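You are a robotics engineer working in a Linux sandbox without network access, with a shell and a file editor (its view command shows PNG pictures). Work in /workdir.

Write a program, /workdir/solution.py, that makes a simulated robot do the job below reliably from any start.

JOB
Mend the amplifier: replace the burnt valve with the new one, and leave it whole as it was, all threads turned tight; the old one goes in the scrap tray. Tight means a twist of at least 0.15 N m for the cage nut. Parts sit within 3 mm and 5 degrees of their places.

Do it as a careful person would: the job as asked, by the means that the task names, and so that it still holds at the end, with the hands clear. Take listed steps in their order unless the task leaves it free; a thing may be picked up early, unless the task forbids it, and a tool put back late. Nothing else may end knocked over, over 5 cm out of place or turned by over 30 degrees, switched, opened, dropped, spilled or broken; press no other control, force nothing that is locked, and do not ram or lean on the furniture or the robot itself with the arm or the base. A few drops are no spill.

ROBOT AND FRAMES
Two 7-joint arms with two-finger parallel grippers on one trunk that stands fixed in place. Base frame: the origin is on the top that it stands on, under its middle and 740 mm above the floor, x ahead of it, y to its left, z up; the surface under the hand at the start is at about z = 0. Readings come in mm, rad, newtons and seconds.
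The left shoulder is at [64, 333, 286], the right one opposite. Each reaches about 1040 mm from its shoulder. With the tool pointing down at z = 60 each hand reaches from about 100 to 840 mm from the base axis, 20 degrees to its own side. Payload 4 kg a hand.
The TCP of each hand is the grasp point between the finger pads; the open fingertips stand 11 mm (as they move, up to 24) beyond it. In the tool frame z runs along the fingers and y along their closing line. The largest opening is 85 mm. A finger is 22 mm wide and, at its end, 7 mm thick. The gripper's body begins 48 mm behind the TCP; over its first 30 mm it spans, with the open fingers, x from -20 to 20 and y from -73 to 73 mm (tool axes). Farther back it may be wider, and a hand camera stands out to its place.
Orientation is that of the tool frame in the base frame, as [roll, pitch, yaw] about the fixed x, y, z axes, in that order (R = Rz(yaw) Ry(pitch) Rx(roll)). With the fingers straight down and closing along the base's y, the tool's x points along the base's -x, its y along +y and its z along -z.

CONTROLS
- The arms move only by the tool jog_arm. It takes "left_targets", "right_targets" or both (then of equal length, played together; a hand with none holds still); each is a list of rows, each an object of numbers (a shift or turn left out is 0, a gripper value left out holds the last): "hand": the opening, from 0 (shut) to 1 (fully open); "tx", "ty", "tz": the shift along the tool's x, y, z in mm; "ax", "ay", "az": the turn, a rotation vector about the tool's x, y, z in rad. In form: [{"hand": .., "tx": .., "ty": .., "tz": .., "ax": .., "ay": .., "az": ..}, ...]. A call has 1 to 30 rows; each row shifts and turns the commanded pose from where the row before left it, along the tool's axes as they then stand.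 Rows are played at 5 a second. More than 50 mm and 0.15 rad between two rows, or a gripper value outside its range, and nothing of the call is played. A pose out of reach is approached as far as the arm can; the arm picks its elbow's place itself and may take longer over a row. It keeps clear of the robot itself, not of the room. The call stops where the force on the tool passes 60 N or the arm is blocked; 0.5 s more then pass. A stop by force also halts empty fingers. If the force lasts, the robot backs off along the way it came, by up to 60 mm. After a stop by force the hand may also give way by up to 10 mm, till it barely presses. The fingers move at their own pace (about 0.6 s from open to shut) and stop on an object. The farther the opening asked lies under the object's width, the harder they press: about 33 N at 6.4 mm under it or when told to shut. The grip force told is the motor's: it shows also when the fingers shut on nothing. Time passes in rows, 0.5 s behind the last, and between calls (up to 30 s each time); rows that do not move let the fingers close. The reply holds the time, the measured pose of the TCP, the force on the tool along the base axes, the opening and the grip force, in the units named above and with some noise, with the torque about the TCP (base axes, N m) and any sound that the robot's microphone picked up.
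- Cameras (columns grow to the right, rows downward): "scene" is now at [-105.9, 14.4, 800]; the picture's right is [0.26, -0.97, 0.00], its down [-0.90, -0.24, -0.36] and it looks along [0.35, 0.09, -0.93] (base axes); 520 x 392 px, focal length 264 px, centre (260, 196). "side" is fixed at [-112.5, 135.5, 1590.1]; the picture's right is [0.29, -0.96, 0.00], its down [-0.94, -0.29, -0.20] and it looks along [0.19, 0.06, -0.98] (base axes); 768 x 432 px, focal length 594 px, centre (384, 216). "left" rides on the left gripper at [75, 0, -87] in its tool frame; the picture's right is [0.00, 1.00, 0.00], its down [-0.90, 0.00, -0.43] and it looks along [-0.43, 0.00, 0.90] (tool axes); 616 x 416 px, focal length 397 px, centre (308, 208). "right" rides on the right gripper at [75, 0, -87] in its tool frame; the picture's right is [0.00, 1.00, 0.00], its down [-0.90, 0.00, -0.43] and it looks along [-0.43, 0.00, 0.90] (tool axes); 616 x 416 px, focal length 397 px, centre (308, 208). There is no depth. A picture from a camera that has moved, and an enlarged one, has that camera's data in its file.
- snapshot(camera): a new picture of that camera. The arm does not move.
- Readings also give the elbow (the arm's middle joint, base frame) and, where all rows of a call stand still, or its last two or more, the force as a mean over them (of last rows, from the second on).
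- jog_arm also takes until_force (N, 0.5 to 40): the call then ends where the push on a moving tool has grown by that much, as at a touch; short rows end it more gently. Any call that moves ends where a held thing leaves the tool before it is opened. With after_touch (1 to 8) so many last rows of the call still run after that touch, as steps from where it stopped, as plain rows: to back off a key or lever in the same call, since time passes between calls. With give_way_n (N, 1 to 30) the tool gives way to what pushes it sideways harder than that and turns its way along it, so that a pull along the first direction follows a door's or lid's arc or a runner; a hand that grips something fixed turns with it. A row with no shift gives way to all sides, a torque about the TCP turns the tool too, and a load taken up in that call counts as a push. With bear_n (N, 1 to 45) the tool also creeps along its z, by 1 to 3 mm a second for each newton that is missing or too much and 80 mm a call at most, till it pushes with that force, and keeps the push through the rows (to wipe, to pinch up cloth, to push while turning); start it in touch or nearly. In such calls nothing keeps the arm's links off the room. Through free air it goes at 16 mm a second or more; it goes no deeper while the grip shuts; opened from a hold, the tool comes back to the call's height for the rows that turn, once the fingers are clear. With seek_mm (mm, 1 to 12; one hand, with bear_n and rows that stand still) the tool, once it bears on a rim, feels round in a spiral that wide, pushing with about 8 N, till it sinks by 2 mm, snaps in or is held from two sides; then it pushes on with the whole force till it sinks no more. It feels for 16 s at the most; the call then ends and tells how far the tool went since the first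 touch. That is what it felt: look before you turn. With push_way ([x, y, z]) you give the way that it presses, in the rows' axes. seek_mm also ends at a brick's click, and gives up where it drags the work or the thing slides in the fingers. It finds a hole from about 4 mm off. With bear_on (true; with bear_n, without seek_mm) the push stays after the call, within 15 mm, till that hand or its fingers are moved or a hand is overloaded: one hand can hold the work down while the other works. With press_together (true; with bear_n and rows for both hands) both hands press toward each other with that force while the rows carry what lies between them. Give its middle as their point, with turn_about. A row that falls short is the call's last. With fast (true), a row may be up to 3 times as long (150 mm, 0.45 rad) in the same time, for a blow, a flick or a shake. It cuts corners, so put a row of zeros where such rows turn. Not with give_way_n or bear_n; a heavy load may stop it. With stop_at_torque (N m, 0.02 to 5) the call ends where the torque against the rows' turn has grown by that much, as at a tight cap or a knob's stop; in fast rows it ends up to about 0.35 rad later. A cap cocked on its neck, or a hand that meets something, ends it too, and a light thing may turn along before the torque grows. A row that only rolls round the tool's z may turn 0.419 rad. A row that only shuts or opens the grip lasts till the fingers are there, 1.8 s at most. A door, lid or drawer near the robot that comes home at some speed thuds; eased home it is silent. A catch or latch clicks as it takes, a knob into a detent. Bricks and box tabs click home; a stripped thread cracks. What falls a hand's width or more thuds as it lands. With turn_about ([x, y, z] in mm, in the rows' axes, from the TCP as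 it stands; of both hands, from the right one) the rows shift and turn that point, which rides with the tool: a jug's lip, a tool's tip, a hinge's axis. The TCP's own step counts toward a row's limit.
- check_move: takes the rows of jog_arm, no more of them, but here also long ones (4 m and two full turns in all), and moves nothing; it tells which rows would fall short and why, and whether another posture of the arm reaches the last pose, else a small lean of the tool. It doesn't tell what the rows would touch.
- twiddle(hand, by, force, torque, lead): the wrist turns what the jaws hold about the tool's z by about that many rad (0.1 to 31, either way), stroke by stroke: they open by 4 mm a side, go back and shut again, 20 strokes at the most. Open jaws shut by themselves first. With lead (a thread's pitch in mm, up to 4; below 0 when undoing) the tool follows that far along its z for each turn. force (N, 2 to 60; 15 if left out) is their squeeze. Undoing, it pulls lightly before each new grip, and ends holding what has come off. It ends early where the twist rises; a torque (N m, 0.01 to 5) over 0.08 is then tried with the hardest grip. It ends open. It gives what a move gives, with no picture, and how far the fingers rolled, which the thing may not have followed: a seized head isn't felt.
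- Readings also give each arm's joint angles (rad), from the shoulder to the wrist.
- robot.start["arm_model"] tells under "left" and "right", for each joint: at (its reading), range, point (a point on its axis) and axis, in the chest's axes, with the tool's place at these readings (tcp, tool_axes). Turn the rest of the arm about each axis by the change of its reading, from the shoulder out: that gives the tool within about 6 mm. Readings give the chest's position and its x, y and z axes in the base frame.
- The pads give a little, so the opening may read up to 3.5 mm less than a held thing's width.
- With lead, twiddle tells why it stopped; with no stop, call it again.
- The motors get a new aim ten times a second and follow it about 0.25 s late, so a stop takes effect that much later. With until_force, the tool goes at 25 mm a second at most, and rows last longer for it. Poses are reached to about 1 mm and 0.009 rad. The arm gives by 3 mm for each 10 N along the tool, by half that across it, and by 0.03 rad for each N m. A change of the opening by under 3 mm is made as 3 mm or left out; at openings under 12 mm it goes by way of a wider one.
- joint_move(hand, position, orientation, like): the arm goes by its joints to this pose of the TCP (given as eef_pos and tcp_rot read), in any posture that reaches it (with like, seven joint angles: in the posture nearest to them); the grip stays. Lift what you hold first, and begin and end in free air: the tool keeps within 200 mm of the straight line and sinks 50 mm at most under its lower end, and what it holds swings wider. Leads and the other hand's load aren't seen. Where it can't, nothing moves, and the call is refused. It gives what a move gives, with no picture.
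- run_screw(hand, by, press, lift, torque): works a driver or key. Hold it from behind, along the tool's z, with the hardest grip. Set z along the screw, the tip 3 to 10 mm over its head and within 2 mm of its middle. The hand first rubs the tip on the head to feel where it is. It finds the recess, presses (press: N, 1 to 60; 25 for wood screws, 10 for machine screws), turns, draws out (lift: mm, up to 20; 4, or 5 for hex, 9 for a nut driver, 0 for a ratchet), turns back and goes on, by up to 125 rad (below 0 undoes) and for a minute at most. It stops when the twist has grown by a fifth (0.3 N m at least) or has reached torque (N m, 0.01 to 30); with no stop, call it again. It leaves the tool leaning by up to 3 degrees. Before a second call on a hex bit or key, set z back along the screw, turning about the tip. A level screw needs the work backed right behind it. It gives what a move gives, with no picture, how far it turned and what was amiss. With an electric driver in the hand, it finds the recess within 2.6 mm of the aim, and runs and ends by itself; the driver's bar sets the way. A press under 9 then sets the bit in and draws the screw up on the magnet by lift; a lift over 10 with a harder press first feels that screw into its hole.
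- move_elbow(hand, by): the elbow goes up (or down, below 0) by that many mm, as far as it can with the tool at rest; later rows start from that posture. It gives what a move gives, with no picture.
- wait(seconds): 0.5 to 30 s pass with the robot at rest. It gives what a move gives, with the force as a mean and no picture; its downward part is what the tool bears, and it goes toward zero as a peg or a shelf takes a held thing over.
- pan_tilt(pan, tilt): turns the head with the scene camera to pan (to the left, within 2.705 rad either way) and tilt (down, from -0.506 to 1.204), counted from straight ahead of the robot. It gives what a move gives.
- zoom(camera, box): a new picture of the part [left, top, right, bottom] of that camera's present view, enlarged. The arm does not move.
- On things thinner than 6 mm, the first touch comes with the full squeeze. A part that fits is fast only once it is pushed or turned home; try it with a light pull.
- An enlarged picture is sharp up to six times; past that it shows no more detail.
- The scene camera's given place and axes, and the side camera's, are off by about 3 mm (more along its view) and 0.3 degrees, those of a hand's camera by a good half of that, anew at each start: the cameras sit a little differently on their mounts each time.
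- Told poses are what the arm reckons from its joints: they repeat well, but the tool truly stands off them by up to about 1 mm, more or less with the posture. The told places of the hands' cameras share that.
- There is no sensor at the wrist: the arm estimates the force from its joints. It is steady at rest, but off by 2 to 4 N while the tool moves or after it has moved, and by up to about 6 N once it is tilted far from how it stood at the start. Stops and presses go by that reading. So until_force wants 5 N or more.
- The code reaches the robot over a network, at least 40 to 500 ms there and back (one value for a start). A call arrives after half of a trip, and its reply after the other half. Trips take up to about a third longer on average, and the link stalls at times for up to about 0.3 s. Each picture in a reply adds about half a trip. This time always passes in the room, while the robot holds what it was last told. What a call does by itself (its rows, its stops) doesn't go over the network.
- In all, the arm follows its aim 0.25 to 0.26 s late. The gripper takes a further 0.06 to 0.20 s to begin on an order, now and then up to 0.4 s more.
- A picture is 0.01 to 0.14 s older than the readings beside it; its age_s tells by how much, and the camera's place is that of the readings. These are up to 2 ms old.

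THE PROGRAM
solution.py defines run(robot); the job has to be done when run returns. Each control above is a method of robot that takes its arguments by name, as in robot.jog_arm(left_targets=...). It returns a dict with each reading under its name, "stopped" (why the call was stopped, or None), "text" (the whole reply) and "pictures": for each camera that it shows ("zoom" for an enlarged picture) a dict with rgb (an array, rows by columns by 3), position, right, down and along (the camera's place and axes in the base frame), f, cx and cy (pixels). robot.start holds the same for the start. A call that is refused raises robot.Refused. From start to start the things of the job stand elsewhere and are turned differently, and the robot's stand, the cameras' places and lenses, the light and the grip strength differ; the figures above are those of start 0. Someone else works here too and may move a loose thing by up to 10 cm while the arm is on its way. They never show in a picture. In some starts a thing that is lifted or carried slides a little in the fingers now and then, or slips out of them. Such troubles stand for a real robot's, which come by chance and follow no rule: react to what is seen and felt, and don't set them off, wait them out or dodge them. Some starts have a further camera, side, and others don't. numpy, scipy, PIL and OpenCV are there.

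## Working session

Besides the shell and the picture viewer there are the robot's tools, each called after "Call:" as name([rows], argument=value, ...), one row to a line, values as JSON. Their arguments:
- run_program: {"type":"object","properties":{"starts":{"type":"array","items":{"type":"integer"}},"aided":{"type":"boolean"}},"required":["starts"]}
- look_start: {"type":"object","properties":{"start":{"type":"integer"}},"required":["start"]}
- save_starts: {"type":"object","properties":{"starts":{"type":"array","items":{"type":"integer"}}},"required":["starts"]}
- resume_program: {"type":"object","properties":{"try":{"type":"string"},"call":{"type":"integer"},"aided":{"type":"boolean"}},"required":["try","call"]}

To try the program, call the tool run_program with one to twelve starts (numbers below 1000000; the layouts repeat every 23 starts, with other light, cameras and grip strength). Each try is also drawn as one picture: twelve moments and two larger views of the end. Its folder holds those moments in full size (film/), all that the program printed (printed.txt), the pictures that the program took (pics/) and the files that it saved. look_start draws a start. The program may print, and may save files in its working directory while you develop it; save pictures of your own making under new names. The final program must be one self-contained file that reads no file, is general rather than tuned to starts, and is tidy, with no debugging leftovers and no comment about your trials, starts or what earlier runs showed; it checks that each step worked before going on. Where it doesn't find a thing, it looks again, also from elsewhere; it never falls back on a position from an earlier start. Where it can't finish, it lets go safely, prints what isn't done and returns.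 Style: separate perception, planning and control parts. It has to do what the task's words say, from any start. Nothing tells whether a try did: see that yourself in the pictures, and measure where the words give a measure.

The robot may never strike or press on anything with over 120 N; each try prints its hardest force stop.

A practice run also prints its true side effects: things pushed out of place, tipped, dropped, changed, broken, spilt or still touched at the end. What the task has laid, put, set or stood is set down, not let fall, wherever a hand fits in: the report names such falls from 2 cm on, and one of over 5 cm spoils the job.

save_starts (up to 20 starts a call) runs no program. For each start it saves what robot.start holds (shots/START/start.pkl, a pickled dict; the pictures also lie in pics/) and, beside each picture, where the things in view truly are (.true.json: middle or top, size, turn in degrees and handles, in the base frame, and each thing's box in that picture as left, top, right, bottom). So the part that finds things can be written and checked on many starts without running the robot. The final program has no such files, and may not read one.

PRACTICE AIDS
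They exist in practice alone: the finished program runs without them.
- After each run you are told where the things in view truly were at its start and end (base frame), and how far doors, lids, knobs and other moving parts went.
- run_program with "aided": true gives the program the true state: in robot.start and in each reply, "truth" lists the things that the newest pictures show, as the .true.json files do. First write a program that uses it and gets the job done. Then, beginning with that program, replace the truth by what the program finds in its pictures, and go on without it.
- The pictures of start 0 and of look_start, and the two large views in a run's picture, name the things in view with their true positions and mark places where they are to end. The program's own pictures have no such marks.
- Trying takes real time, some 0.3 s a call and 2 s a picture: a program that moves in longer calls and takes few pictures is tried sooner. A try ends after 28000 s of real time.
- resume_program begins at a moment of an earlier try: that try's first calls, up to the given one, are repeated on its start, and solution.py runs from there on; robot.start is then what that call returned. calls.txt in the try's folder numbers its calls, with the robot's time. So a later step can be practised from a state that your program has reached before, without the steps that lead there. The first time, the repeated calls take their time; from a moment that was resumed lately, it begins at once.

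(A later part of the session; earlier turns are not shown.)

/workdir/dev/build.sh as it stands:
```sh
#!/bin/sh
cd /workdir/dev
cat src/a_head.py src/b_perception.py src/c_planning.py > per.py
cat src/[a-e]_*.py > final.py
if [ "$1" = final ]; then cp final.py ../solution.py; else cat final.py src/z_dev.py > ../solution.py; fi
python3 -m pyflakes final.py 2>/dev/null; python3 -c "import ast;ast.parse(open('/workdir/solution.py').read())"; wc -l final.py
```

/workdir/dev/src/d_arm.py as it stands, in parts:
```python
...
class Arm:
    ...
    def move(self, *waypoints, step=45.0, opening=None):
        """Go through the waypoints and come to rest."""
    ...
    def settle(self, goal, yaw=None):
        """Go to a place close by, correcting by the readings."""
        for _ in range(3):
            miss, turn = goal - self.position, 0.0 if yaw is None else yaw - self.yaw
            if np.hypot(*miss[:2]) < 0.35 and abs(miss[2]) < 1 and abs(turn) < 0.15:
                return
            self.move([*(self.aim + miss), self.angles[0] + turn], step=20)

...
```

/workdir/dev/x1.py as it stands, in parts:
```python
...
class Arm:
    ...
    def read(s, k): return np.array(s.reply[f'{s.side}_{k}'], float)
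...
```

```bash
cd /workdir/dev; cat src/e_job.py src/z_dev.py
```

```text
# ======================================================================================================
# Control: the job
# ======================================================================================================

LEFT_REST = ([220, 560, 430], 220, [0.7, -0.43, 1.06, 1.56, 0.38, 1.79, 2.84])   # place, yaw and posture
LOOKOUTS = (([300, -60, 430], -0.1), ([270, -300, 400], 0.15), ([290, 30, 430], -0.35))   # hand and head
NUT_TORQUE = 0.25
PRESS_LIMIT = 48.0


class Job:
    def __init__(self, robot):
        self.robot = robot
        self.arm = Arm(robot, "right")
        self.mount = np.zeros(6)
        self.amplifier = self.free = self.tray = self.new_valve = self.socket = None
        self.loose = []         # things on the table
        self.parking = {}       # (kind, offset in the amplifier) -> the thing taken from there
        self.held = self.offset = self.twist = None

    def steps(self):
        steps = [("find the amplifier, the new valve and the tray", self.prepare)]
        order = [(NUT, -STUD), (NUT, STUD), (CAGE, 0), (CAP, -PIN), (CAP, PIN), (CLAMP, 0)]
        steps += [(f"take off a {kind.name}", self.take_off, kind, offset) for kind, offset in order]
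        steps += [("put the burnt valve in the scrap tray", self.scrap_burnt_valve),
                  ("plug in the new valve", self.plug_in_new_valve)]
        steps += [(f"put back a {kind.name}", self.put_back, kind, offset) for kind, offset in order[::-1]]
        return steps

    # ---- Looking ----

    def look(self):
        return View(self.robot.snapshot(camera="right")["pictures"]["right"], self.mount)

    def look_from_head(self, lookout):
        place, pan = lookout
        self.arm.travel(place, [120], height=place[2])
        self.robot.pan_tilt(pan=pan, tilt=1.2)
        return View(self.robot.snapshot(camera="scene")["pictures"]["scene"])

    def look_over_amplifier(self):
        self.arm.travel(shifted(self.amplifier, 35, z=290)[:3], self.amplifier[3:], opening=FULL_OPENING)
        return self.look()

    def boxes(self, but=None):
        return obstacles(self.amplifier, [thing for thing in self.loose if thing is not but])

    def prepare(self):
        left = Arm(self.robot, "left")
        for arm in (left, self.arm):
            arm.move([min(arm.aim[0], 300), *arm.aim[1:]])
        place, yaw, posture = LEFT_REST
        left.call("joint_move", hand="left", position=place, like=posture,
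                  orientation=Rotation.from_matrix(attitude(yaw)).as_euler("xyz").tolist())
        for lookout in LOOKOUTS:
            if self.survey(self.look_from_head(lookout)) and self.measure_amplifier():
                break
        else:
            raise Unfinished("the amplifier, the valve stand or the tray was not found")
        self.find(self.new_valve, radius=45)
        for kind, offset in ((CAGE, 0), (CLAMP, 0), (NUT, -STUD), (NUT, STUD), (CAP, -PIN), (CAP, PIN)):
            self.parking[kind, offset] = Thing(kind, parking_pose(kind, self.free, self.boxes()))
            self.loose.append(self.parking[kind, offset])

    def survey(self, view):
        amplifier = find_by_colour(view, AMPLIFIER, is_dark, 130, 180)
        tray = find_by_colour(view, TRAY, is_orange, 20, 90)
        stand = find_by_colour(view, STAND, is_wood, 22, 90)
        if amplifier is None or tray is None or stand is None:
            return False
        self.amplifier, self.free = amplifier, free_table(view)
        self.tray, self.new_valve = Thing(TRAY, tray), Thing(VALVE, stand + [0, 0, 10, 0])
        self.loose = [self.tray, Thing(STAND, stand), self.new_valve]
        return True

    def measure_amplifier(self):
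        """Look at both nuts from several sides. That fixes the amplifier's pose and the camera's mount."""
        fit = locate(self.look_over_amplifier(), AMPLIFIER.shape, self.amplifier, 25, 5)
        if fit.support < AMPLIFIER.support:
            return False
        sightings, places = [], [home_pose(fit.pose, NUT, offset) for offset in (STUD, -STUD)]
        for index, place in enumerate(places):
            low, high = stroke_range(place)
            for z, yaw in ((265, working_yaw(NUT, place)), (245, high), (218, low)):
                self.arm.travel([*place[:2], z], [yaw], opening=FULL_OPENING if z > 230 else 55)
                view = self.look()
                nut = locate(view, nut_shape, place, 8)
                if nut.support < 0.45:
                    return False
                bore = refine(view, bore_shape, nut.pose, [3, 3, 0, 0]).pose
                sightings.append((view.picture, index, view.project(bore[:3] + [0, 0, 15])))
        self.mount, (first, second) = calibrate(sightings, [place[:2] for place in places])
        self.amplifier = np.array([*(first + second) / 2, 0, bearing(first - second)])
        return abs(apart(first, second) - 2 * STUD) < 1.5

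    def amplifier_moved(self, view):
        """Check the amplifier's pose in a picture, and correct it if it is clearly another."""
        fit = locate(view, chassis_shape, self.amplifier, 8, 2)
        if fit.support < 0.38:
            fit = locate(view, chassis_shape, self.amplifier, 120, 25)
        moved = fit.support > 0.5 and (apart(fit.pose, self.amplifier) > 2.5
                                       or abs(fit.pose[3] - self.amplifier[3]) > 1.2)
        if moved:
            self.amplifier = fit.pose
        return moved

    def hover(self, kind, offset, z, height=CRUISE, opening=None):
        """Bring the TCP to height z over a part's place. Returns that place and the picture from there."""
        for _ in range(4):
            home, tilt = home_pose(self.amplifier, kind, offset), self.arm.angles[1] if self.held else 0
            self.arm.travel([*home[:2], z], [working_yaw(kind, home, tilt), tilt], height, opening)
            view = self.look()
            if not self.amplifier_moved(view):
                return home, view
        raise Unfinished("the amplifier does not stay in place")

    def search_views(self, thing, radius):
        """Pictures in which a thing may be, each with the radius to search, from close by to far."""
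        kind, (x, y, z, _) = thing.kind, thing.pose
        yaw = 90 if kind.round else nearest_angle(thing.pose[3], 90)
        self.arm.travel([x, y, z + kind.grip + 90], [yaw], opening=FULL_OPENING)
        view = self.look()
        yield view, radius
        yield view, 130
        for yaw in (90, 20, 160):
            self.arm.travel([*([x, y] + 55 * heading(yaw)), 300], [yaw])
            yield self.look(), 150
        for lookout in LOOKOUTS:
            view = self.look_from_head(lookout)
            corners = view.project(np.array([[x + dx, y + dy, 0] for dx in (-220, 220) for dy in (-220, 220)]))
            box = np.clip([corners.min(0), corners.max(0)], 0, view.size).astype(int).ravel().tolist()
            yield View(self.robot.zoom(camera="scene", box=box)["pictures"]["zoom"]), 200

    def find(self, thing, radius=12):
        kind = thing.kind
        twins = [other.pose for other in self.loose if other.kind is kind and other is not thing]
        for view, reach in self.search_views(thing, radius):
            swing = 0 if kind.round else 6 if reach == radius else 90
            fit = locate(view, kind.shape, thing.pose, reach, swing, twins)
            if fit.support >= kind.support:
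                thing.pose = fit.pose
                return
        raise Unfinished(f"the {kind.name} was not found")

    # ---- Holding ----

    def held_pose(self):
        return np.append(self.arm.position + self.arm.axes @ self.offset, self.arm.yaw + self.twist)

    def note_hold(self, pose):
        self.offset = self.arm.axes.T @ (pose[:3] - self.arm.position)
        self.twist = nearest_angle(pose[3] - self.arm.yaw, 0)

    def watch_hold(self, view):
        """See how far the held part has slid down in the fingers."""
        kind = self.held.kind
        fit = locate_height(view, kind.shape, self.held_pose(), 12, 4)
        if fit.support >= 0.8 * kind.support:
            self.note_hold(fit.pose)

    def tcp_height(self, foot):
        """The TCP's height at which the held part's foot is at this one."""
        return foot + self.arm.position[2] - self.held_pose()[2]

    def bring(self, pose):
        """Move the held part to a pose close by."""
        now = self.held_pose()
        turn = None if self.held.kind.round else self.arm.yaw + nearest_angle(pose[3] - now[3], 0)
        self.arm.settle(self.arm.position + pose[:3] - now[:3], turn)

    def take_hold(self, thing):
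        """Shut the fingers. Returns whether the thing is between them."""
        self.arm.grip(0)
        if abs(self.arm.width - thing.kind.width) > 2.5:
            self.arm.grip(thing.kind.opening)
            return False
        self.held, self.arm.held_width = thing, self.arm.width
        self.note_hold(thing.pose)
        return True

    def let_go(self, opening):
        self.arm.unload()
        self.held = None
        self.arm.grip(opening)

    def descend_on(self, thing, yaw):
        """Lower the open hand round a thing. Returns whether it got there freely."""
        goal = thing.pose[:3] + [0, 0, thing.kind.grip]
        self.arm.settle(goal + [0, 0, 30], yaw)
        if self.arm.feel(goal[2], force=8, step=5) and self.arm.feel(goal[2], force=8):
            return False
        self.arm.settle(goal, yaw)
        return True

    def seen_in_place(self, thing, radius):
        kind = thing.kind
        fit = locate(self.look(), kind.shape, thing.pose, radius, 0 if kind.round else 3)
        if fit.support >= 0.85 * kind.support:
            thing.pose = fit.pose
            return True
        return False

    def pick_up(self, thing):
        kind = thing.kind
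        for _ in range(5):
            self.find(thing)
            angles = grasp_angles(thing, self.boxes(but=thing))
            self.arm.travel(thing.pose[:3] + [0, 0, kind.grip + 35], angles, opening=kind.opening)
            if (self.seen_in_place(thing, 12)
                    and self.descend_on(thing, None if kind.round else nearest_angle(thing.pose[3], angles[0]))
                    and self.seen_in_place(thing, 3) and self.take_hold(thing)):
                if self.seen_in_place(thing, 3):
                    self.note_hold(thing.pose)
                    self.loose.remove(thing)
                    self.arm.rise(30, step=10)
                    return
                self.let_go(kind.opening)
            self.arm.rise(60, step=20)
        raise Unfinished(f"the {kind.name} could not be picked up")

    def carrying_height(self):
        return max(CRUISE, self.tcp_height(212))

    def set_down(self, thing, spot):
        """Stand the held thing on the table, at the spot or at another one if something is there."""
        kind, taken = thing.kind, []
        for _ in range(4):
            self.arm.travel(spot[:3] + [0, 0, kind.grip + 30], [spot[3], self.arm.angles[1]], self.carrying_height())
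            self.watch_hold(self.look())
            touched = self.arm.feel(self.tcp_height(-8))
            if touched and self.held_pose()[2] > 4:
                touched = self.arm.feel(self.tcp_height(-8))
                self.watch_hold(self.look())
            if touched and self.held_pose()[2] < 8:
                thing.pose = self.held_pose() * [1, 1, 0, 1]
                self.let_go(kind.opening)
                self.loose.append(thing)
                self.arm.rise(40, step=15)
                return
            self.arm.rise(30, step=10)
            taken.append(Box(spot, kind.size))
            spot = parking_pose(kind, self.free, self.boxes() + taken)
        raise Unfinished(f"the {kind.name} could not be set down")

    def deliver(self, thing, put_down):
        """Do `put_down` with the thing in the hand, picking it up first, and again if it slips out."""
        for _ in range(4):
            try:
                if not self.held:
                    self.pick_up(thing)
                if put_down():
                    return
                self.set_down(thing, parking_pose(thing.kind, self.free, self.boxes()))
            except Dropped:
                thing.pose = self.held_pose() * [1, 1, 0, 1]
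                self.held = None
                self.loose += [thing] * (thing not in self.loose)
        raise Unfinished(f"the {thing.kind.name} could not be put in its place")

    # ---- Taking apart ----

    def grasp_in_place(self, thing, offset, yaw=None):
        kind = thing.kind
        for _ in range(3):
            thing.pose, _ = self.hover(kind, offset, kind.home + kind.grip + 40, opening=kind.opening)
            if yaw is not None:
                self.arm.move([*self.arm.aim, yaw])
            if self.descend_on(thing, None if kind.round else thing.pose[3]) and self.take_hold(thing):
                return
            self.arm.rise(40, step=15)
        raise Unfinished(f"the {kind.name} could not be gripped")

    def pull_out(self, thing, offset):
        """Draw a part straight up off its seat, slowly while that holds it back."""
        for _ in range(3):
            self.grasp_in_place(thing, offset)
            start = self.arm.position[2]
            try:
                while self.arm.position[2] < start + 8 or self.arm.push < -8:
                    if self.arm.push < -PRESS_LIMIT or self.arm.aim[2] > start + 40:
                        self.arm.rise(GIVE * self.arm.push, step=2)
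                        self.let_go(thing.kind.opening)
                        raise Unfinished(f"the {thing.kind.name} does not come off")
                    self.arm.rise(2.5)
                self.arm.rise(25, step=10)
                return
            except Dropped:
                self.held = None
        raise Unfinished(f"the {thing.kind.name} slips out of the fingers")

    def unscrew(self, nut, offset):
        self.grasp_in_place(nut, offset, stroke_range(home_pose(self.amplifier, NUT, offset))[0])
        self.held = self.arm.held_width = None
        for turns in (13, 2, 2, 4, 6):
            for count in range(turns):
                self.arm.stroke(-1, 21 if count else 15, sink=-0.5 if turns == 13 else 0)
                if count < turns - 1:
                    self.arm.stroke(1, 34)
            height = self.arm.position[2]
            nut.pose[2] = height - NUT.grip
            if self.take_hold(nut) and not self.arm.feel(height + 14, force=7, step=2):
                return
            self.arm.settle([*nut.pose[:2], height])
            self.let_go(34)
            self.arm.stroke(1, 34)
        raise Unfinished("the cage nut does not come off")

    def take_off(self, kind, offset):
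        thing = self.parking[kind, offset]
        spot = thing.pose
        self.loose.remove(thing)
        (self.unscrew if kind is NUT else self.pull_out)(thing, offset)
        self.deliver(thing, lambda: self.set_down(thing, spot) or True)
        if not self.seen_in_place(thing, 6):
            self.find(thing)
        if kind is NUT:
            self.arm.rise(150)
            self.arm.raise_elbow()

    def scrap_burnt_valve(self):
        self.socket = find_burnt_side(self.look_over_amplifier(), self.amplifier)
        for offset in (-SOCKET, SOCKET):
            if self.socket is None:
                self.socket = find_burnt_side(self.hover(VALVE, offset, 260)[1], self.amplifier)
        if self.socket is None:
            raise Unfinished("neither valve looks burnt")
        valve = Thing(VALVE, None)
        self.pull_out(valve, self.socket)
        self.deliver(valve, self.lay_in_tray)

    def tray_seen(self, radius, swing):
        fit = locate(self.look(), TRAY.shape, self.tray.pose, radius, swing)
        if fit.support >= TRAY.support:
            self.tray.pose = fit.pose
        return fit.support >= TRAY.support

    def go_over_tray(self):
        """Go to where the camera sees the tray, and return a path into it that the arm can follow."""
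        for lookout in LOOKOUTS:
            paths = tray_paths(self.tray.pose, self.boxes(but=self.tray)) or [tray_path(self.tray.pose[:2], 160)]
            first = paths[0][0]
            self.arm.travel([*first[:2], 290], [min(first[3], 140)])
            self.arm.move(first)
            if self.tray_seen(20, 8) or self.tray_seen(120, 45):
                for path in tray_paths(self.tray.pose, self.boxes(but=self.tray))[:20]:
                    if self.arm.can_follow(path):
                        return path
                raise Unfinished("the scrap tray is out of reach")
            self.arm.move([*first[:2], 290, 140, 0, 0])
            found = find_by_colour(self.look_from_head(lookout), TRAY, is_orange, 20, 90)
            self.tray.pose = self.tray.pose if found is None else found
        raise Unfinished("the scrap tray was not found")

    def lay_in_tray(self):
        for _ in range(4):
            above, tipped, near, down = self.go_over_tray()
            planned = self.tray.pose
            self.arm.move(above, tipped, near)
            landed = self.arm.feel(down[2])
            if landed and self.arm.position[2] > 62:
                landed = self.arm.feel(down[2])
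            if landed and self.arm.position[2] < 68 and self.tray_seen(10, 4) and apart(planned, self.tray.pose) < 15:
                self.let_go(VALVE.opening)
                self.arm.move(self.arm.aim - 30 * self.arm.aim_axes[:, 2] + [0, 0, 40], step=20)
            else:
                self.arm.rise(40, step=20)
            self.arm.move(tipped, above)
            inside = not self.held and is_dark(tray_floor(self.look(), self.tray.pose)).mean() > 0.06
            self.arm.move([*above[:2], 290, 140, 0, 0])
            if inside:
                return True
            if not self.held:
                raise Unfinished("the burnt valve is not seen in the scrap tray")
        raise Unfinished("the burnt valve could not be laid in the scrap tray")

    # ---- Putting together ----

    def enter(self, offset):
        """Lower the held part onto its studs, pins or socket, feeling for them. Returns whether it is on."""
        kind = self.held.kind
        clear = {CAGE: 200, VALVE: 145}.get(kind, kind.rim + 25)
        home, view = self.hover(kind, offset, self.tcp_height(clear), self.carrying_height())
        self.watch_hold(view)
        if kind is VALVE:
            socket = locate(view, socket_shape, home, 3)
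            home = socket.pose if socket.support > 0.6 else home
        self.bring(np.array([*home[:2], clear, home[3]]))
        self.arm.feel(self.tcp_height(kind.rim + 8), force=8, step=5)
        self.arm.sounds.clear()
        for shift in probing_offsets(1.3 if kind is VALVE else 1.7):
            self.bring(np.array([*(home[:2] + shift), max(kind.rim, self.held_pose()[2]) + 5, home[3]]))
            touched = self.arm.feel(self.tcp_height(kind.home - 4), step=2)
            self.watch_hold(self.look())
            if touched and self.held_pose()[2] < kind.entered:
                return True
            self.arm.rise(max(kind.rim - self.held_pose()[2], 0) + 1, step=5)
        self.arm.rise(15, step=5)
        return False

    def press(self):
        """Push down until something snaps in or the force is as high as it should get."""
        for _ in range(40):
            if self.arm.heard("snap") or self.arm.push > PRESS_LIMIT:
                break
            self.arm.rise(-1.5)
        return self.arm.heard("snap")

    def insert(self, offset):
        """Put the held part in its place and let go. Returns False, still holding it, if it won't go on."""
        kind = self.held.kind
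        if not self.enter(offset):
            return False
        snapped = kind in (VALVE, CAP) and self.press()
        self.let_go(min(kind.opening, 42))
        self.arm.rise(35, step=15)
        if kind in (VALVE, CAP) and not snapped:
            self.push_home(kind, offset)
        return True

    def push_home(self, kind, offset):
        """Press on the top of a part that has not snapped in, with the shut fingertips."""
        home = home_pose(self.amplifier, kind, offset)
        seated = kind.home + kind.size[2] + 24
        self.arm.move([*home[:2], seated + 20, self.arm.angles[0], 0, 0])
        self.arm.grip(0)
        self.arm.settle([*home[:2], seated + 15])
        self.arm.feel(seated - 4, step=2)
        done = self.press() or abs(self.arm.position[2] - seated) < 1.5
        self.arm.rise(35, step=5)
        if not done:
            raise Unfinished(f"the {kind.name} does not snap in")

    def height_in_place(self, kind, offset):
        """How far above its home a part is seen to be; None if it is not seen there."""
        home = home_pose(self.amplifier, kind, offset)
        fit = locate_height(self.look(), kind.shape, home, 3, 12)
        return fit.pose[2] - kind.home if fit.support >= 0.7 * kind.support else None

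    def check_home(self, kind, offset):
        for _ in range(2):
            height = self.height_in_place(kind, offset)
            if height is not None and abs(height) < 2:
                return
            self.hover(kind, offset, kind.home + kind.grip + 70, opening=FULL_OPENING)
        raise Unfinished(f"the {kind.name} is not seen in its place")

    def plug_in_new_valve(self):
        self.deliver(self.new_valve, lambda: self.insert(self.socket))
        self.check_home(VALVE, self.socket)

    def screw_down(self, offset):
        """Turn a nut that sits on its stud down, until it is both low and tight."""
        tight = False
        for _ in range(8):
            home, _ = self.hover(NUT, offset, NUT.home + NUT.grip + 35, opening=NUT.opening)
            height = self.height_in_place(NUT, offset)
            if height is None:
                raise Unfinished("the cage nut is not seen on its stud")
            if tight and height < 1.2:
                return
            low, high = stroke_range(home)
            self.arm.move([*self.arm.aim, low if tight else high])
            if not self.descend_on(Thing(NUT, home + [0, 0, max(height - 0.5, 0), 0]), None):
                continue
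            if tight:
                self.arm.stroke(-1, 15)
                self.arm.grip(34)
            for _ in range(16):
                sink = 0.5 if self.arm.position[2] > NUT.home + NUT.grip - 1 else 0
                if self.arm.stroke(1, 21, sink, stop_at_torque=NUT_TORQUE - 0.03):
                    break
                self.arm.stroke(-1, 34)
            tight = self.arm.tighten(NUT_TORQUE)
            self.arm.grip(NUT.opening)
            self.arm.rise(35, step=15)
        raise Unfinished("the cage nut does not get tight")

    def put_back(self, kind, offset):
        self.deliver(self.parking[kind, offset], lambda: self.insert(offset))
        if kind is NUT:
            self.screw_down(offset)
            self.arm.rise(30)
            self.arm.raise_elbow()
        elif kind is not CAP:
            self.check_home(kind, offset)

    def withdraw(self):
        """Set down what is still held, and take the hand away."""
        if self.held:
            self.set_down(self.held, parking_pose(self.held.kind, self.free, self.boxes()))
        self.arm.travel([300, -150, 330], [90], height=290, opening=FULL_OPENING)


def run(robot):
    job = Job(robot)
    steps = job.steps()
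    try:
        while steps:
            _, action, *arguments = steps[0]
            action(*arguments)
            steps.pop(0)
    except (Unfinished, Dropped, robot.Refused) as reason:
        print(f"Stopped: {reason}. Not done: {'; '.join(step[0] for step in steps)}.")
    try:
        job.withdraw()
    except (Unfinished, Dropped, robot.Refused) as reason:
        print(f"The hand could not be withdrawn: {reason}.")
    if not steps:
        print("The amplifier is mended.")


# ---------------- development logging ----------------
import builtins, json, functools, traceback
np.set_printoptions(precision=1, suppress=True, linewidth=220)
_log = open('log.txt', 'w'); _state = dict(truth=[], n=0, job=None, clock=0, depth=0)
def log(*a): builtins.print(*a, file=_log, flush=True)
def _near(name, X):
    c = [t for t in _state['truth'] if name in t['name'] and 'centre' in t]
    if not c: return None
    t = min(c, key=lambda t: np.linalg.norm(np.array([*t['centre'][:2], t['foot_top_z'][0]])-X[:3]))
    return np.array([*t['centre'][:2], t['foot_top_z'][0]])-X[:3], t['tilt']
class _Robot:
    def __init__(s, r): s.r = r; s.start = r.start; s.Refused = r.Refused; s.n = 0
    def __getattr__(s, name):
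        def f(**k):
            s.n += 1
            try: r = getattr(s.r, name)(**k)
            except s.Refused as e: log('  REFUSED', name, e); raise
            if 'truth' in r: _state['truth'] = r['truth']
            if 'right_eef_pos' in r and name != 'check_move':
                _state['clock'] = r['clock']; g = lambda k: np.array(r['right_'+k])
                extra = [l for l in r['text'].split('\n') if not l.startswith(('left_', 'right_', 'chest', 'head', 'clock', 'stopped')) and 'joints allow' not in l]
                log(f"  #{s.n} [{r['clock']}] {name} {len(k.get('right_targets', []))}{[x for x in k if 'targets' not in x] or ''} p={g('eef_pos')} F={g('ft_force')} Mz={g('moment')[2]} w={g('gripper_width')} g={g('finger_force')} q={g('joint angles')}", (r['stopped'] or '')[:110], extra or '')
            elif name == 'check_move': log(f'  #{s.n} check_move', {k: v for k, v in r.items() if 'short' in k}, r['text'][:200].replace('\n', ' | '))
            else:
                _state['n'] += 1; log(f'  #{s.n} {name}', k, 'pic', _state['n'])
                p = list(r['pictures'].values())[0]; d = {k: np.asarray(v).tolist() for k, v in p.items() if k != 'rgb'}; j = _state['job']
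                d.update(truth=r.get('truth', []), mount=j.mount.tolist(), tcp=j.arm.position.tolist(), R=j.arm.axes.tolist(), width=j.arm.width, amp=None if j.amplifier is None else j.amplifier.tolist())
                from PIL import Image
                Image.fromarray(p['rgb']).save(f"s{_state['n']:03d}.png"); json.dump(d, open(f"s{_state['n']:03d}.json", 'w'))
            return r
        return f
def _fmt(x):
    if isinstance(x, Thing): return f'<{x.kind.name} {x.pose}>'
    if isinstance(x, Kind): return x.name
    if isinstance(x, View): return 'view'
    if isinstance(x, Fit): return f'{x.pose} s={x.support:.2f}'
    if callable(x): return getattr(x, '__name__', 'f')
    if isinstance(x, (tuple, list)): return '('+', '.join(_fmt(y) for y in x)+')'
    if isinstance(x, float): return f'{x:.2f}'
    return str(x)
_NAMES = dict(nut_shape='cage nut', cap_shape='clamp cap', clamp_shape='valve clamp', cage_shape='valve cage', valve_shape='new valve', tray_shape='scrap tray')
def _wrap_fit(f):
    def g(view, shape, guess, *a):
        r = f(view, shape, guess, *a); t = _near(_NAMES.get(shape.__name__, '??'), r.pose)
        log(f"FIT {f.__name__} pic{_state['n']} {shape.__name__} {_fmt(a[:2])} d={r.pose-guess} -> {_fmt(r)}", f'truth-fit={t[0]} tilt {t[1]}' if t else ''); return r
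    return g
locate, locate_height = _wrap_fit(locate), _wrap_fit(locate_height)
def _wrap(name, f):
    @functools.wraps(f)
    def g(*a, **k):
        args = a[1:] if isinstance(a[0], Job) else a[:1]
        log(f"CALL {name} {_fmt(args)[:150]}")
        try: r = f(*a, **k)
        except Exception as e: log('RAISE', name, type(e).__name__, e); raise
        j = _state['job']
        if r is not None or j.held: log(f'RET {name}', _fmt(r)[:150] if r is not None else '', f'held={j.held_pose()} off={j.offset}' if j.held and j.offset is not None else '')
        return r
    return g
for _n in 'take_off put_back scrap_burnt_valve plug_in_new_valve measure_amplifier find pick_up set_down take_hold enter press push_home screw_down go_over_tray lay_in_tray check_home withdraw unscrew pull_out'.split():
    if hasattr(Job, _n): setattr(Job, _n, _wrap(_n, getattr(Job, _n)))
for _n in 'grasp_angles parking_pose find_burnt_side'.split(): globals()[_n] = _wrap(_n, globals()[_n])
_init = Job.__init__
def _job_init(s, robot): _state['job'] = s; _init(s, robot)
Job.__init__ = _job_init
_run = run
def run(robot):
    try: _run(_Robot(robot))
    except Exception: log(traceback.format_exc()); raise
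    j = _state['job']; log('END', _state['clock'], 'mount', j.mount[:3], np.degrees(j.mount[3:])*10, 'amp', j.amplifier)
```

```bash
cd /workdir; ls; ls runs | tail -30; ls runs/025_start37 | head -80; sed -E 's/ q=\[[^]]*\]//; s/  +/ /g' runs/025_start37/log.txt | cut -c1-230 | sed -n 1,140p
```

```text
dev
pics
runs
shots
solution.py
start0
009_start0
010_start0
011_start0
012_start0
013_start0
014_start0
015_start0
016_start0
017_start0
018_start0
019_start1
019_start2
019_start3
020_start0
021_start0
022_start1
022_start11
022_start3
022_start6
023_start6
023_start7
024_start11
024_start14
024_start16
024_start21
024_start3
024_start4
024_start5
024_start7
025_start37
calls.txt
film
film.png
log.txt
pics
printed.txt
s001.json
s001.png
s002.json
s002.png
s003.json
s003.png
s004.json
s004.png
s005.json
s005.png
s006.json
s006.png
s007.json
s007.png
s008.json
s008.png
s009.json
s009.png
s010.json
s010.png
s011.json
s011.png
s012.json
s012.png
s013.json
s013.png
s014.json
s014.png
s015.json
s015.png
s016.json
s016.png
s017.json
s017.png
s018.json
s018.png
s019.json
s019.png
s020.json
s020.png
s021.json
s021.png
s022.json
s022.png
s023.json
s023.png
s024.json
s024.png
s025.json
s025.png
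s026.json
s026.png
s027.json
s027.png
s028.json
s028.png
s029.json
s029.png
solution.py
 #1 [1.6] jog_arm 0 p=[373.1 -50.1 387.7] F=[ 0.1 -0.1 -0.1] Mz=0.01 w=85.2 g=0.1 
 #2 [3.0] jog_arm 4 p=[300. -50.7 387.3] F=[ 0.1 -0.4 0.8] Mz=0.02 w=85.2 g=0.1 
 #3 [5.3] joint_move 0['hand', 'position', 'like', 'orientation'] p=[300.2 -50.6 387.2] F=[ 0.1 -0.4 0.9] Mz=0.02 w=85.2 g=0.0 
 #4 [8.3] jog_arm 12 p=[300.1 -59.6 430.3] F=[1.2 0.8 0.8] Mz=-0.06 w=85.2 g=0.1 
 #5 [9.7] pan_tilt 0['pan', 'tilt'] p=[300.1 -59.6 430.3] F=[1.1 0.8 0.8] Mz=-0.06 w=85.2 g=0.1 
 #6 snapshot {'camera': 'scene'} pic 1
FIT locate pic1 closed_amplifier_shape (91.00, 180) d=[-26.4 -11.2 -0. -0.6] -> [153.6 138.8 -0. 89.4] s=0.97 
FIT locate pic1 closed_amplifier_shape (91.00, 180) d=[21. 81.5 0. -3.9] -> [96. 76.5 0. 86.1] s=0.40 
FIT locate pic1 closed_amplifier_shape (91.00, 180) d=[-24. 29. -0. -11.3] -> [296. 299. -0. 78.7] s=0.52 
FIT locate pic1 tray_shape (56.00, 90) d=[ -6.7 -10.3 0. -7.2] -> [ 183.3 -130.3 0. 82.8] s=0.92 truth-fit=[-0.3 3.3 -0. ] tilt 0
FIT locate pic1 stand_shape (42.00, 90) d=[ 8.5 28.1 -0. -12.5] -> [338.5 -76.9 -0. 77.5] s=1.00 
FIT locate pic1 stand_shape (42.00, 90) d=[ 3.2 -27.3 0. -12.5] -> [338.2 -77.3 0. 77.5] s=0.98 
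FIT locate pic1 stand_shape (42.00, 90) d=[23.1 23.7 0. 1.3] -> [543.1 288.7 0. 91.3] s=0.75 
FIT locate pic1 stand_shape (42.00, 90) d=[ 22.1 -12.2 0. -97.8] -> [ 372.1 -567.2 0. -7.8] s=0.48 
CALL measure_amplifier ()
 #7 [14.9] jog_arm 14 p=[154.2 174.1 289.8] F=[0.8 0.6 1. ] Mz=0.09 w=85.2 g=0.0 
 #8 snapshot {'camera': 'right'} pic 2
FIT locate pic2 closed_amplifier_shape (25, 5) d=[ 1.3 2.5 0. -0.1] -> [154.9 141.4 0. 89.3] s=0.89 
 #9 [17.1] jog_arm 6 p=[155.5 237.3 265. ] F=[0.6 1.1 1. ] Mz=-0.02 w=85.2 g=0.0 
 #10 snapshot {'camera': 'right'} pic 3
FIT locate pic3 nut_shape (8) d=[ 0.2 -0.2 0. -0. ] -> [156.4 237.2 176. 89.3] s=0.79 truth-fit=[-0.4 1.8 -0. ] tilt 0
 #11 [19.0] jog_arm 5 p=[156.4 237.4 245. ] F=[1.6 0.8 0.7] Mz=0.04 w=85.2 g=0.1 
 #12 snapshot {'camera': 'right'} pic 4
FIT locate pic4 nut_shape (8) d=[ 0.3 -0.3 0. -0. ] -> [156.4 237. 176. 89.3] s=0.72 truth-fit=[-0.4 2. -0. ] tilt 0
 #13 [25.3] jog_arm 27 p=[156.5 237.9 218.2] F=[ 1.2 -1.7 0.9] Mz=0.02 w=55.3 g=0.0 
 #14 snapshot {'camera': 'right'} pic 5
FIT locate pic5 nut_shape (8) d=[ 1.6 3.8 0. -0. ] -> [157.7 241.1 176. 89.3] s=0.81 truth-fit=[-1.7 -2.1 -0. ] tilt 0
 #15 [31.8] jog_arm 28 p=[154.3 44.7 265.4] F=[-0.4 1.3 -0.1] Mz=-0.08 w=85.2 g=0.1 
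 #16 snapshot {'camera': 'right'} pic 6
FIT locate pic6 nut_shape (8) d=[-0.6 -0.2 0. -0. ] -> [153.2 45.2 176. 89.3] s=0.71 truth-fit=[-0.2 1.8 -0. ] tilt 0
 #17 [35.6] jog_arm 15 p=[153.4 45.5 245.1] F=[ 1.1 -0.4 0.9] Mz=0.06 w=85.2 g=0.0 
 #18 snapshot {'camera': 'right'} pic 7
FIT locate pic7 nut_shape (8) d=[ 2. 1.5 0. -0. ] -> [155.8 46.9 176. 89.3] s=0.74 truth-fit=[-2.8 0.1 -0. ] tilt 0
 #19 [41.9] jog_arm 27 p=[153.8 45.1 217.2] F=[0.4 0. 0.6] Mz=0.08 w=55.3 g=0.0 
 #20 snapshot {'camera': 'right'} pic 8
FIT locate pic8 nut_shape (8) d=[-2.3 2.8 0. -0. ] -> [151.4 48.2 176. 89.3] s=0.97 truth-fit=[ 1.6 -1.2 -0. ] tilt 0
RET measure_amplifier True 
CALL find (<valve [338.5 -76.9 10. 77.5]>)
 #21 [46.4] jog_arm 18 p=[338.4 -75.8 173.1] F=[ 2.5 -0.6 1.8] Mz=0.18 w=85.2 g=0.1 
 #22 snapshot {'camera': 'right'} pic 9
FIT locate pic9 valve_shape (45, 0) d=[ 6.5 31.5 0. -0. ] -> [345. -45.4 10. 77.5] s=0.87 truth-fit=[-1. 0.4 -0. ] tilt 0
CALL parking_pose (cage)
RET parking_pose [505. -30. 0. 90.] 
CALL parking_pose (clamp)
RET parking_pose [ 410. -290. 0. 90.] 
CALL parking_pose (cage nut)
RET parking_pose [ 485. -270. 0. 90.] 
CALL parking_pose (cage nut)
RET parking_pose [ 335. -270. 0. 90.] 
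CALL parking_pose (clamp cap)
RET parking_pose [ 480. -335. 0. 90.] 
CALL parking_pose (clamp cap)
RET parking_pose [ 340. -335. 0. 90.] 
CALL take_off (cage nut, -96.00)
CALL unscrew (<cage nut [ 485. -270. 0. 90.]>, -96.00)
 #23 [50.0] jog_arm 10 p=[153.5 46.4 243.2] F=[0.8 1.2 0.5] Mz=0.11 w=48.5 g=0.1 
 #24 snapshot {'camera': 'right'} pic 10
FIT locate pic10 chassis_shape (8, 2) d=[-0.6 -0. -0. 0.3] -> [154.7 143.2 -0. 89.3] s=0.43 
 #25 [53.9] jog_arm 15 p=[154.2 46.5 242.9] F=[ 0.3 -0.4 1. ] Mz=0.09 w=48.5 g=0.1 
 #26 [55.1] jog_arm 3 p=[152.9 47. 233. ] F=[ 0.8 -0.4 1. ] Mz=0.06 w=48.5 g=0.0 
 #27 [56.3] jog_arm 3 p=[154.1 47.8 233.1] F=[ 0.6 -0.7 0.8] Mz=0.08 w=48.5 g=0.0 
 #28 [57.5] jog_arm 3 p=[153.9 46.5 233.3] F=[ 1.1 -0.4 0.9] Mz=0.06 w=48.5 g=0.0 
 #29 [59.5] jog_arm 7['until_force'] p=[153.9 47. 203. ] F=[0.5 0.4 1.2] Mz=0.09 w=48.5 g=0.1 
 #30 [60.6] jog_arm 3 p=[153.8 47. 203.5] F=[0.6 0.4 1.2] Mz=0.09 w=48.5 g=0.1 
CALL take_hold (<cage nut [153.6 47.3 176. 89. ]>)
 #31 [62.3] jog_arm 1 p=[153.2 47.4 203.3] F=[1.2 0.5 2.5] Mz=-0.04 w=24.8 g=43.6 
RET take_hold True held=[153.6 47.3 176. -91. ] off=[ 0.5 0.1 27.3]
 #32 [65.5] jog_arm 9 p=[152.7 47.2 204.3] F=[-2.5 -1.4 1.7] Mz=-0.02 w=24.5 g=43.1 
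 #33 [69.2] jog_arm 9 p=[153. 47.1 203.8] F=[ 1.3 -0.1 1.2] Mz=0.05 w=34.3 g=0.0 
 #34 [72.6] jog_arm 9 p=[153.3 47.3 204.7] F=[-2.1 -3.6 0.7] Mz=-0.01 w=24.0 g=20.4 
 #35 [75.8] jog_arm 9 p=[152.4 47.1 204.6] F=[-0.8 -0.7 0.5] Mz=-0.02 w=34.0 g=0.1 
 #36 [79.0] jog_arm 9 p=[153. 47.4 205.4] F=[-2.6 -1.8 0.2] Mz=0.11 w=23.6 g=16.9 
 #37 [82.7] jog_arm 9 p=[153. 47.4 204.5] F=[ 0.5 -0.3 1.2] Mz=0.07 w=34.3 g=0.1 
 #38 [85.9] jog_arm 9 p=[153.4 47.4 205.6] F=[-3.9 -1.5 1.4] Mz=-0.07 w=23.6 g=20.4 
 #39 [89.8] jog_arm 9 p=[152.7 47.3 205.1] F=[0.3 0.1 1.6] Mz=-0.04 w=34.0 g=0.1 
 #40 [93.2] jog_arm 9 p=[153.4 47.2 206. ] F=[-2.4 0. 0.1] Mz=0.12 w=23.6 g=20.0 
 #41 [96.5] jog_arm 9 p=[152.7 47.8 205.5] F=[0.5 0.1 0.7] Mz=0.05 w=34.0 g=0.0 
 #42 [99.7] jog_arm 9 p=[153. 47.3 206.4] F=[-5. 0.4 0.4] Mz=0.02 w=23.6 g=21.2 
 #43 [103.4] jog_arm 9 p=[153. 47.2 206. ] F=[0.9 0. 0. ] Mz=0.01 w=34.0 g=0.0 
 #44 [106.6] jog_arm 9 p=[153.2 47.3 206.9] F=[-3.3 -0.8 0.7] Mz=0.06 w=23.6 g=20.6 
 #45 [109.8] jog_arm 9 p=[152.9 47.6 206.7] F=[ 0.6 -0.2 0.8] Mz=-0.01 w=34.0 g=0.1 
 #46 [113.3] jog_arm 9 p=[153.1 47.2 207.5] F=[-2.9 -1.7 0.4] Mz=0.04 w=23.6 g=20.0 
 #47 [116.7] jog_arm 9 p=[152.1 47.1 207.1] F=[-0.5 0.4 0.3] Mz=0.09 w=34.0 g=0.1 
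 #48 [120.2] jog_arm 9 p=[152.6 47.2 208. ] F=[-4.3 -0.9 0.5] Mz=0.16 w=23.6 g=19.7 
 #49 [123.8] jog_arm 9 p=[153.1 47.2 207.7] F=[ 1.3 -1. 0.8] Mz=0.09 w=34.0 g=0.1 
 #50 [127.3] jog_arm 9 p=[153.4 47.2 208.4] F=[-3.4 -0.1 1.7] Mz=0.04 w=23.6 g=19.9 
 #51 [130.5] jog_arm 9 p=[152.5 47.8 207.9] F=[ 0.6 -0.4 1.7] Mz=-0.04 w=34.0 g=0.0 
 #52 [133.9] jog_arm 9 p=[152.9 47.2 209.1] F=[-5. -2.1 0.9] Mz=0.03 w=23.6 g=20.5 
 #53 [138.1] jog_arm 9 p=[153.1 47.2 209. ] F=[ 0.8 -0.1 0.9] Mz=0.01 w=34.0 g=0.0 
 #54 [141.3] jog_arm 9 p=[153.5 47.6 210.2] F=[-1.6 -1.5 0.5] Mz=0.02 w=24.0 g=20.2 
 #55 [144.6] jog_arm 9 p=[152.3 47.6 209.2] F=[ 1.1 -1.2 1.4] Mz=0.09 w=34.0 g=0.0 
 #56 [148.1] jog_arm 9 p=[153. 47.6 209.9] F=[-2.9 -1.1 0.4] Mz=0.07 w=24.0 g=16.4 
CALL take_hold (<cage nut [153.6 47.3 182.9 89. ]>)
 #57 [149.1] jog_arm 1 p=[153.1 47.5 210.2] F=[-3. -1.2 0.4] Mz=0.06 w=24.0 g=40.8 
RET take_hold True held=[153.6 47.3 182.9 89. ] off=[-0.7 -0.4 27.3]
 #58 [151.1] jog_arm 7['until_force'] p=[153.5 47.6 223. ] F=[ 0.2 0.1 -0.4] Mz=0.02 w=24.0 g=41.2 
RET unscrew held=[154.1 47.3 195.7 88.6] off=[-0.7 -0.4 27.3]
CALL set_down (<cage nut [153.6 47.3 182.9 89. ]>, [ 485. -270. 0. 90.])
 #59 [154.2] jog_arm 19 p=[ 486.1 -270.4 231.2] F=[ 1. -0.5 1.6] Mz=-0.05 w=0.0 g=34.0 stopped in row 13 (right hand): the held thing left the tool; the commanded pose is now the measured one ['heard: thud']
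 #60 [155.4] wait 0['seconds'] p=[ 485.8 -270.1 231.2] F=[ 1.1 -0.6 1.4] Mz=-0.03 w=0.0 g=33.7 
RAISE set_down Dropped 
CALL pick_up (<cage nut [ 485.3 -270.7 0. 3.7]>)
CALL find (<cage nut [ 485.3 -270.7 0. 3.7]>)
 #61 [157.4] jog_arm 7 p=[ 485.1 -270.1 116.6] F=[0.3 0.3 0. ] Mz=0.13 w=84.8 g=0.1 
 #62 snapshot {'camera': 'right'} pic 11
FIT locate pic11 nut_shape (12, 0) d=[-9.9 -2.2 0. 0. ] -> [ 475.4 -272.9 0. 3.7] s=0.00 truth-fit=[-24.4 107.9 0. ] tilt 90
FIT locate pic11 nut_shape (130, 0) d=[-107.5 -63.3 0. -0. ] -> [ 377.8 -334.1 0. 3.7] s=0.31 truth-fit=[ 73.2 169.1 -0. ] tilt 90
 #63 [161.0] jog_arm 10 p=[ 485.5 -216.4 300.4] F=[0.2 0.1 0.5] Mz=0.18 w=84.8 g=0.0 
 #64 snapshot {'camera': 'right'} pic 12
FIT locate pic12 nut_shape (150, 0) d=[-37.2 109.5 0. -0. ] -> [ 448.1 -161.2 0. 3.7] s=0.56 truth-fit=[ 2.9 -3.8 -0. ] tilt 90
 #65 [164.8] jog_arm 13 p=[ 537.3 -252.5 300.3] F=[ 1.5 0.1 -0.3] Mz=-0.02 w=84.8 g=0.1 
 #66 snapshot {'camera': 'right'} pic 13
FIT locate pic13 nut_shape (150, 0) d=[-22.5 99.8 0. 0. ] -> [ 462.8 -170.9 0. 3.7] s=0.62 truth-fit=[-11.8 5.9 -0. ] tilt 90
CALL grasp_angles (<cage nut [ 462.8 -170.9 0. 3.7]>)
RET grasp_angles (105, 0) 
 #67 [169.9] jog_arm 20 p=[ 462.1 -170.4 61.2] F=[ 0.9 -0.2 0.9] Mz=0.03 w=47.9 g=0.1 
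 #68 snapshot {'camera': 'right'} pic 14
FIT locate pic14 nut_shape (12, 0) d=[-6.4 7.5 -0. 0. ] -> [ 456.4 -163.5 -0. 3.7] s=0.56 truth-fit=[-5.4 -1.5 0. ] tilt 90
 #69 [171.4] jog_arm 3 p=[ 457.1 -163.1 57.6] F=[ 1.5 -0.8 1. ] Mz=0.07 w=47.9 g=0.0 
 #70 [172.6] jog_arm 3 p=[ 456.1 -163.3 56.4] F=[ 1.4 -0.8 0.9] Mz=0.08 w=47.9 g=0.1 
 #71 [173.8] jog_arm 3 p=[ 457.2 -163.3 57.6] F=[ 1. -0.8 0.5] Mz=0.04 w=47.9 g=0.1 
 #72 [175.8] jog_arm 7['until_force'] p=[ 456.4 -163.4 26.6] F=[0.3 0.1 0.9] Mz=0.03 w=47.9 g=0.1 
 #73 snapshot {'camera': 'right'} pic 15
FIT locate pic15 nut_shape (3, 0) d=[-2.1 2.8 0. -0. ] -> [ 454.3 -160.6 0. 3.7] s=0.28 truth-fit=[-3.3 -4.4 -0. ] tilt 90
 #74 [177.7] jog_arm 5 p=[ 456.6 -163.2 86.7] F=[ 0. 0.5 -0.5] Mz=-0.01 w=47.9 g=0.1 
CALL find (<cage nut [ 456.4 -163.5 -0. 3.7]>)
 #75 [179.4] jog_arm 6 p=[ 456.4 -164.3 117.3] F=[0. 0.3 1. ] Mz=0.04 w=84.8 g=0.1 
 #76 snapshot {'camera': 'right'} pic 16
FIT locate pic16 nut_shape (12, 0) d=[-5.8 0.2 -0. -0. ] -> [ 450.6 -163.2 -0. 3.7] s=0.56 truth-fit=[ 0.4 -1.8 0. ] tilt 90
FIT locate pic16 nut_shape (130, 0) d=[-5.8 0.2 -0. -0. ] -> [ 450.6 -163.2 -0. 3.7] s=0.56 truth-fit=[ 0.4 -1.8 0. ] tilt 90
 #77 [183.0] jog_arm 10 p=[ 456.8 -108.2 299.8] F=[1.1 1. 1. ] Mz=-0.12 w=84.8 g=0.0 
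 #78 snapshot {'camera': 'right'} pic 17
FIT locate pic17 nut_shape (150, 0) d=[-7.1 -0.1 -0. 0. ] -> [ 449.3 -163.6 -0. 3.7] s=0.65 truth-fit=[ 1.7 -1.4 0. ] tilt 90
CALL grasp_angles (<cage nut [ 449.3 -163.6 -0. 3.7]>)
RET grasp_angles (90, 0) 
 #79 [186.3] jog_arm 11 p=[ 448.8 -163.2 61.8] F=[0.3 0.1 0.3] Mz=0.05 w=47.9 g=0.0 
 #80 snapshot {'camera': 'right'} pic 18
FIT locate pic18 nut_shape (12, 0) d=[-0.2 -9.1 -0. 0. ] -> [ 449.1 -172.7 -0. 3.7] s=0.44 truth-fit=[1.9 7.7 0. ] tilt 90
 #81 [188.3] jog_arm 5 p=[ 448.7 -163.2 122.1] F=[ 0.7 -0.5 0.3] Mz=-0.13 w=47.9 g=0.0 
CALL find (<cage nut [ 449.3 -163.6 -0. 3.7]>)
```

```bash
cd /workdir/dev; python3 - <<'E'
p='src/d_arm.py'; s=open(p).read()
s=s.replace("""            if np.hypot(*miss[:2]) < 0.35 and abs(miss[2]) < 1 and abs(turn) < 0.15:
                return
            self.move([*(self.aim + miss), self.angles[0] + turn], step=20)""","""            if np.hypot(*miss[:2]) < 0.55 and abs(miss[2]) < 1 and abs(turn) < 0.2:
                return
            miss *= 1 if np.linalg.norm(miss) > 2 else 0.7
            self.move([*(self.aim + miss), self.angles[0] + turn], step=20)""")
open(p,'w').write(s)
E
./build.sh
```

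```text
1227 final.py
```

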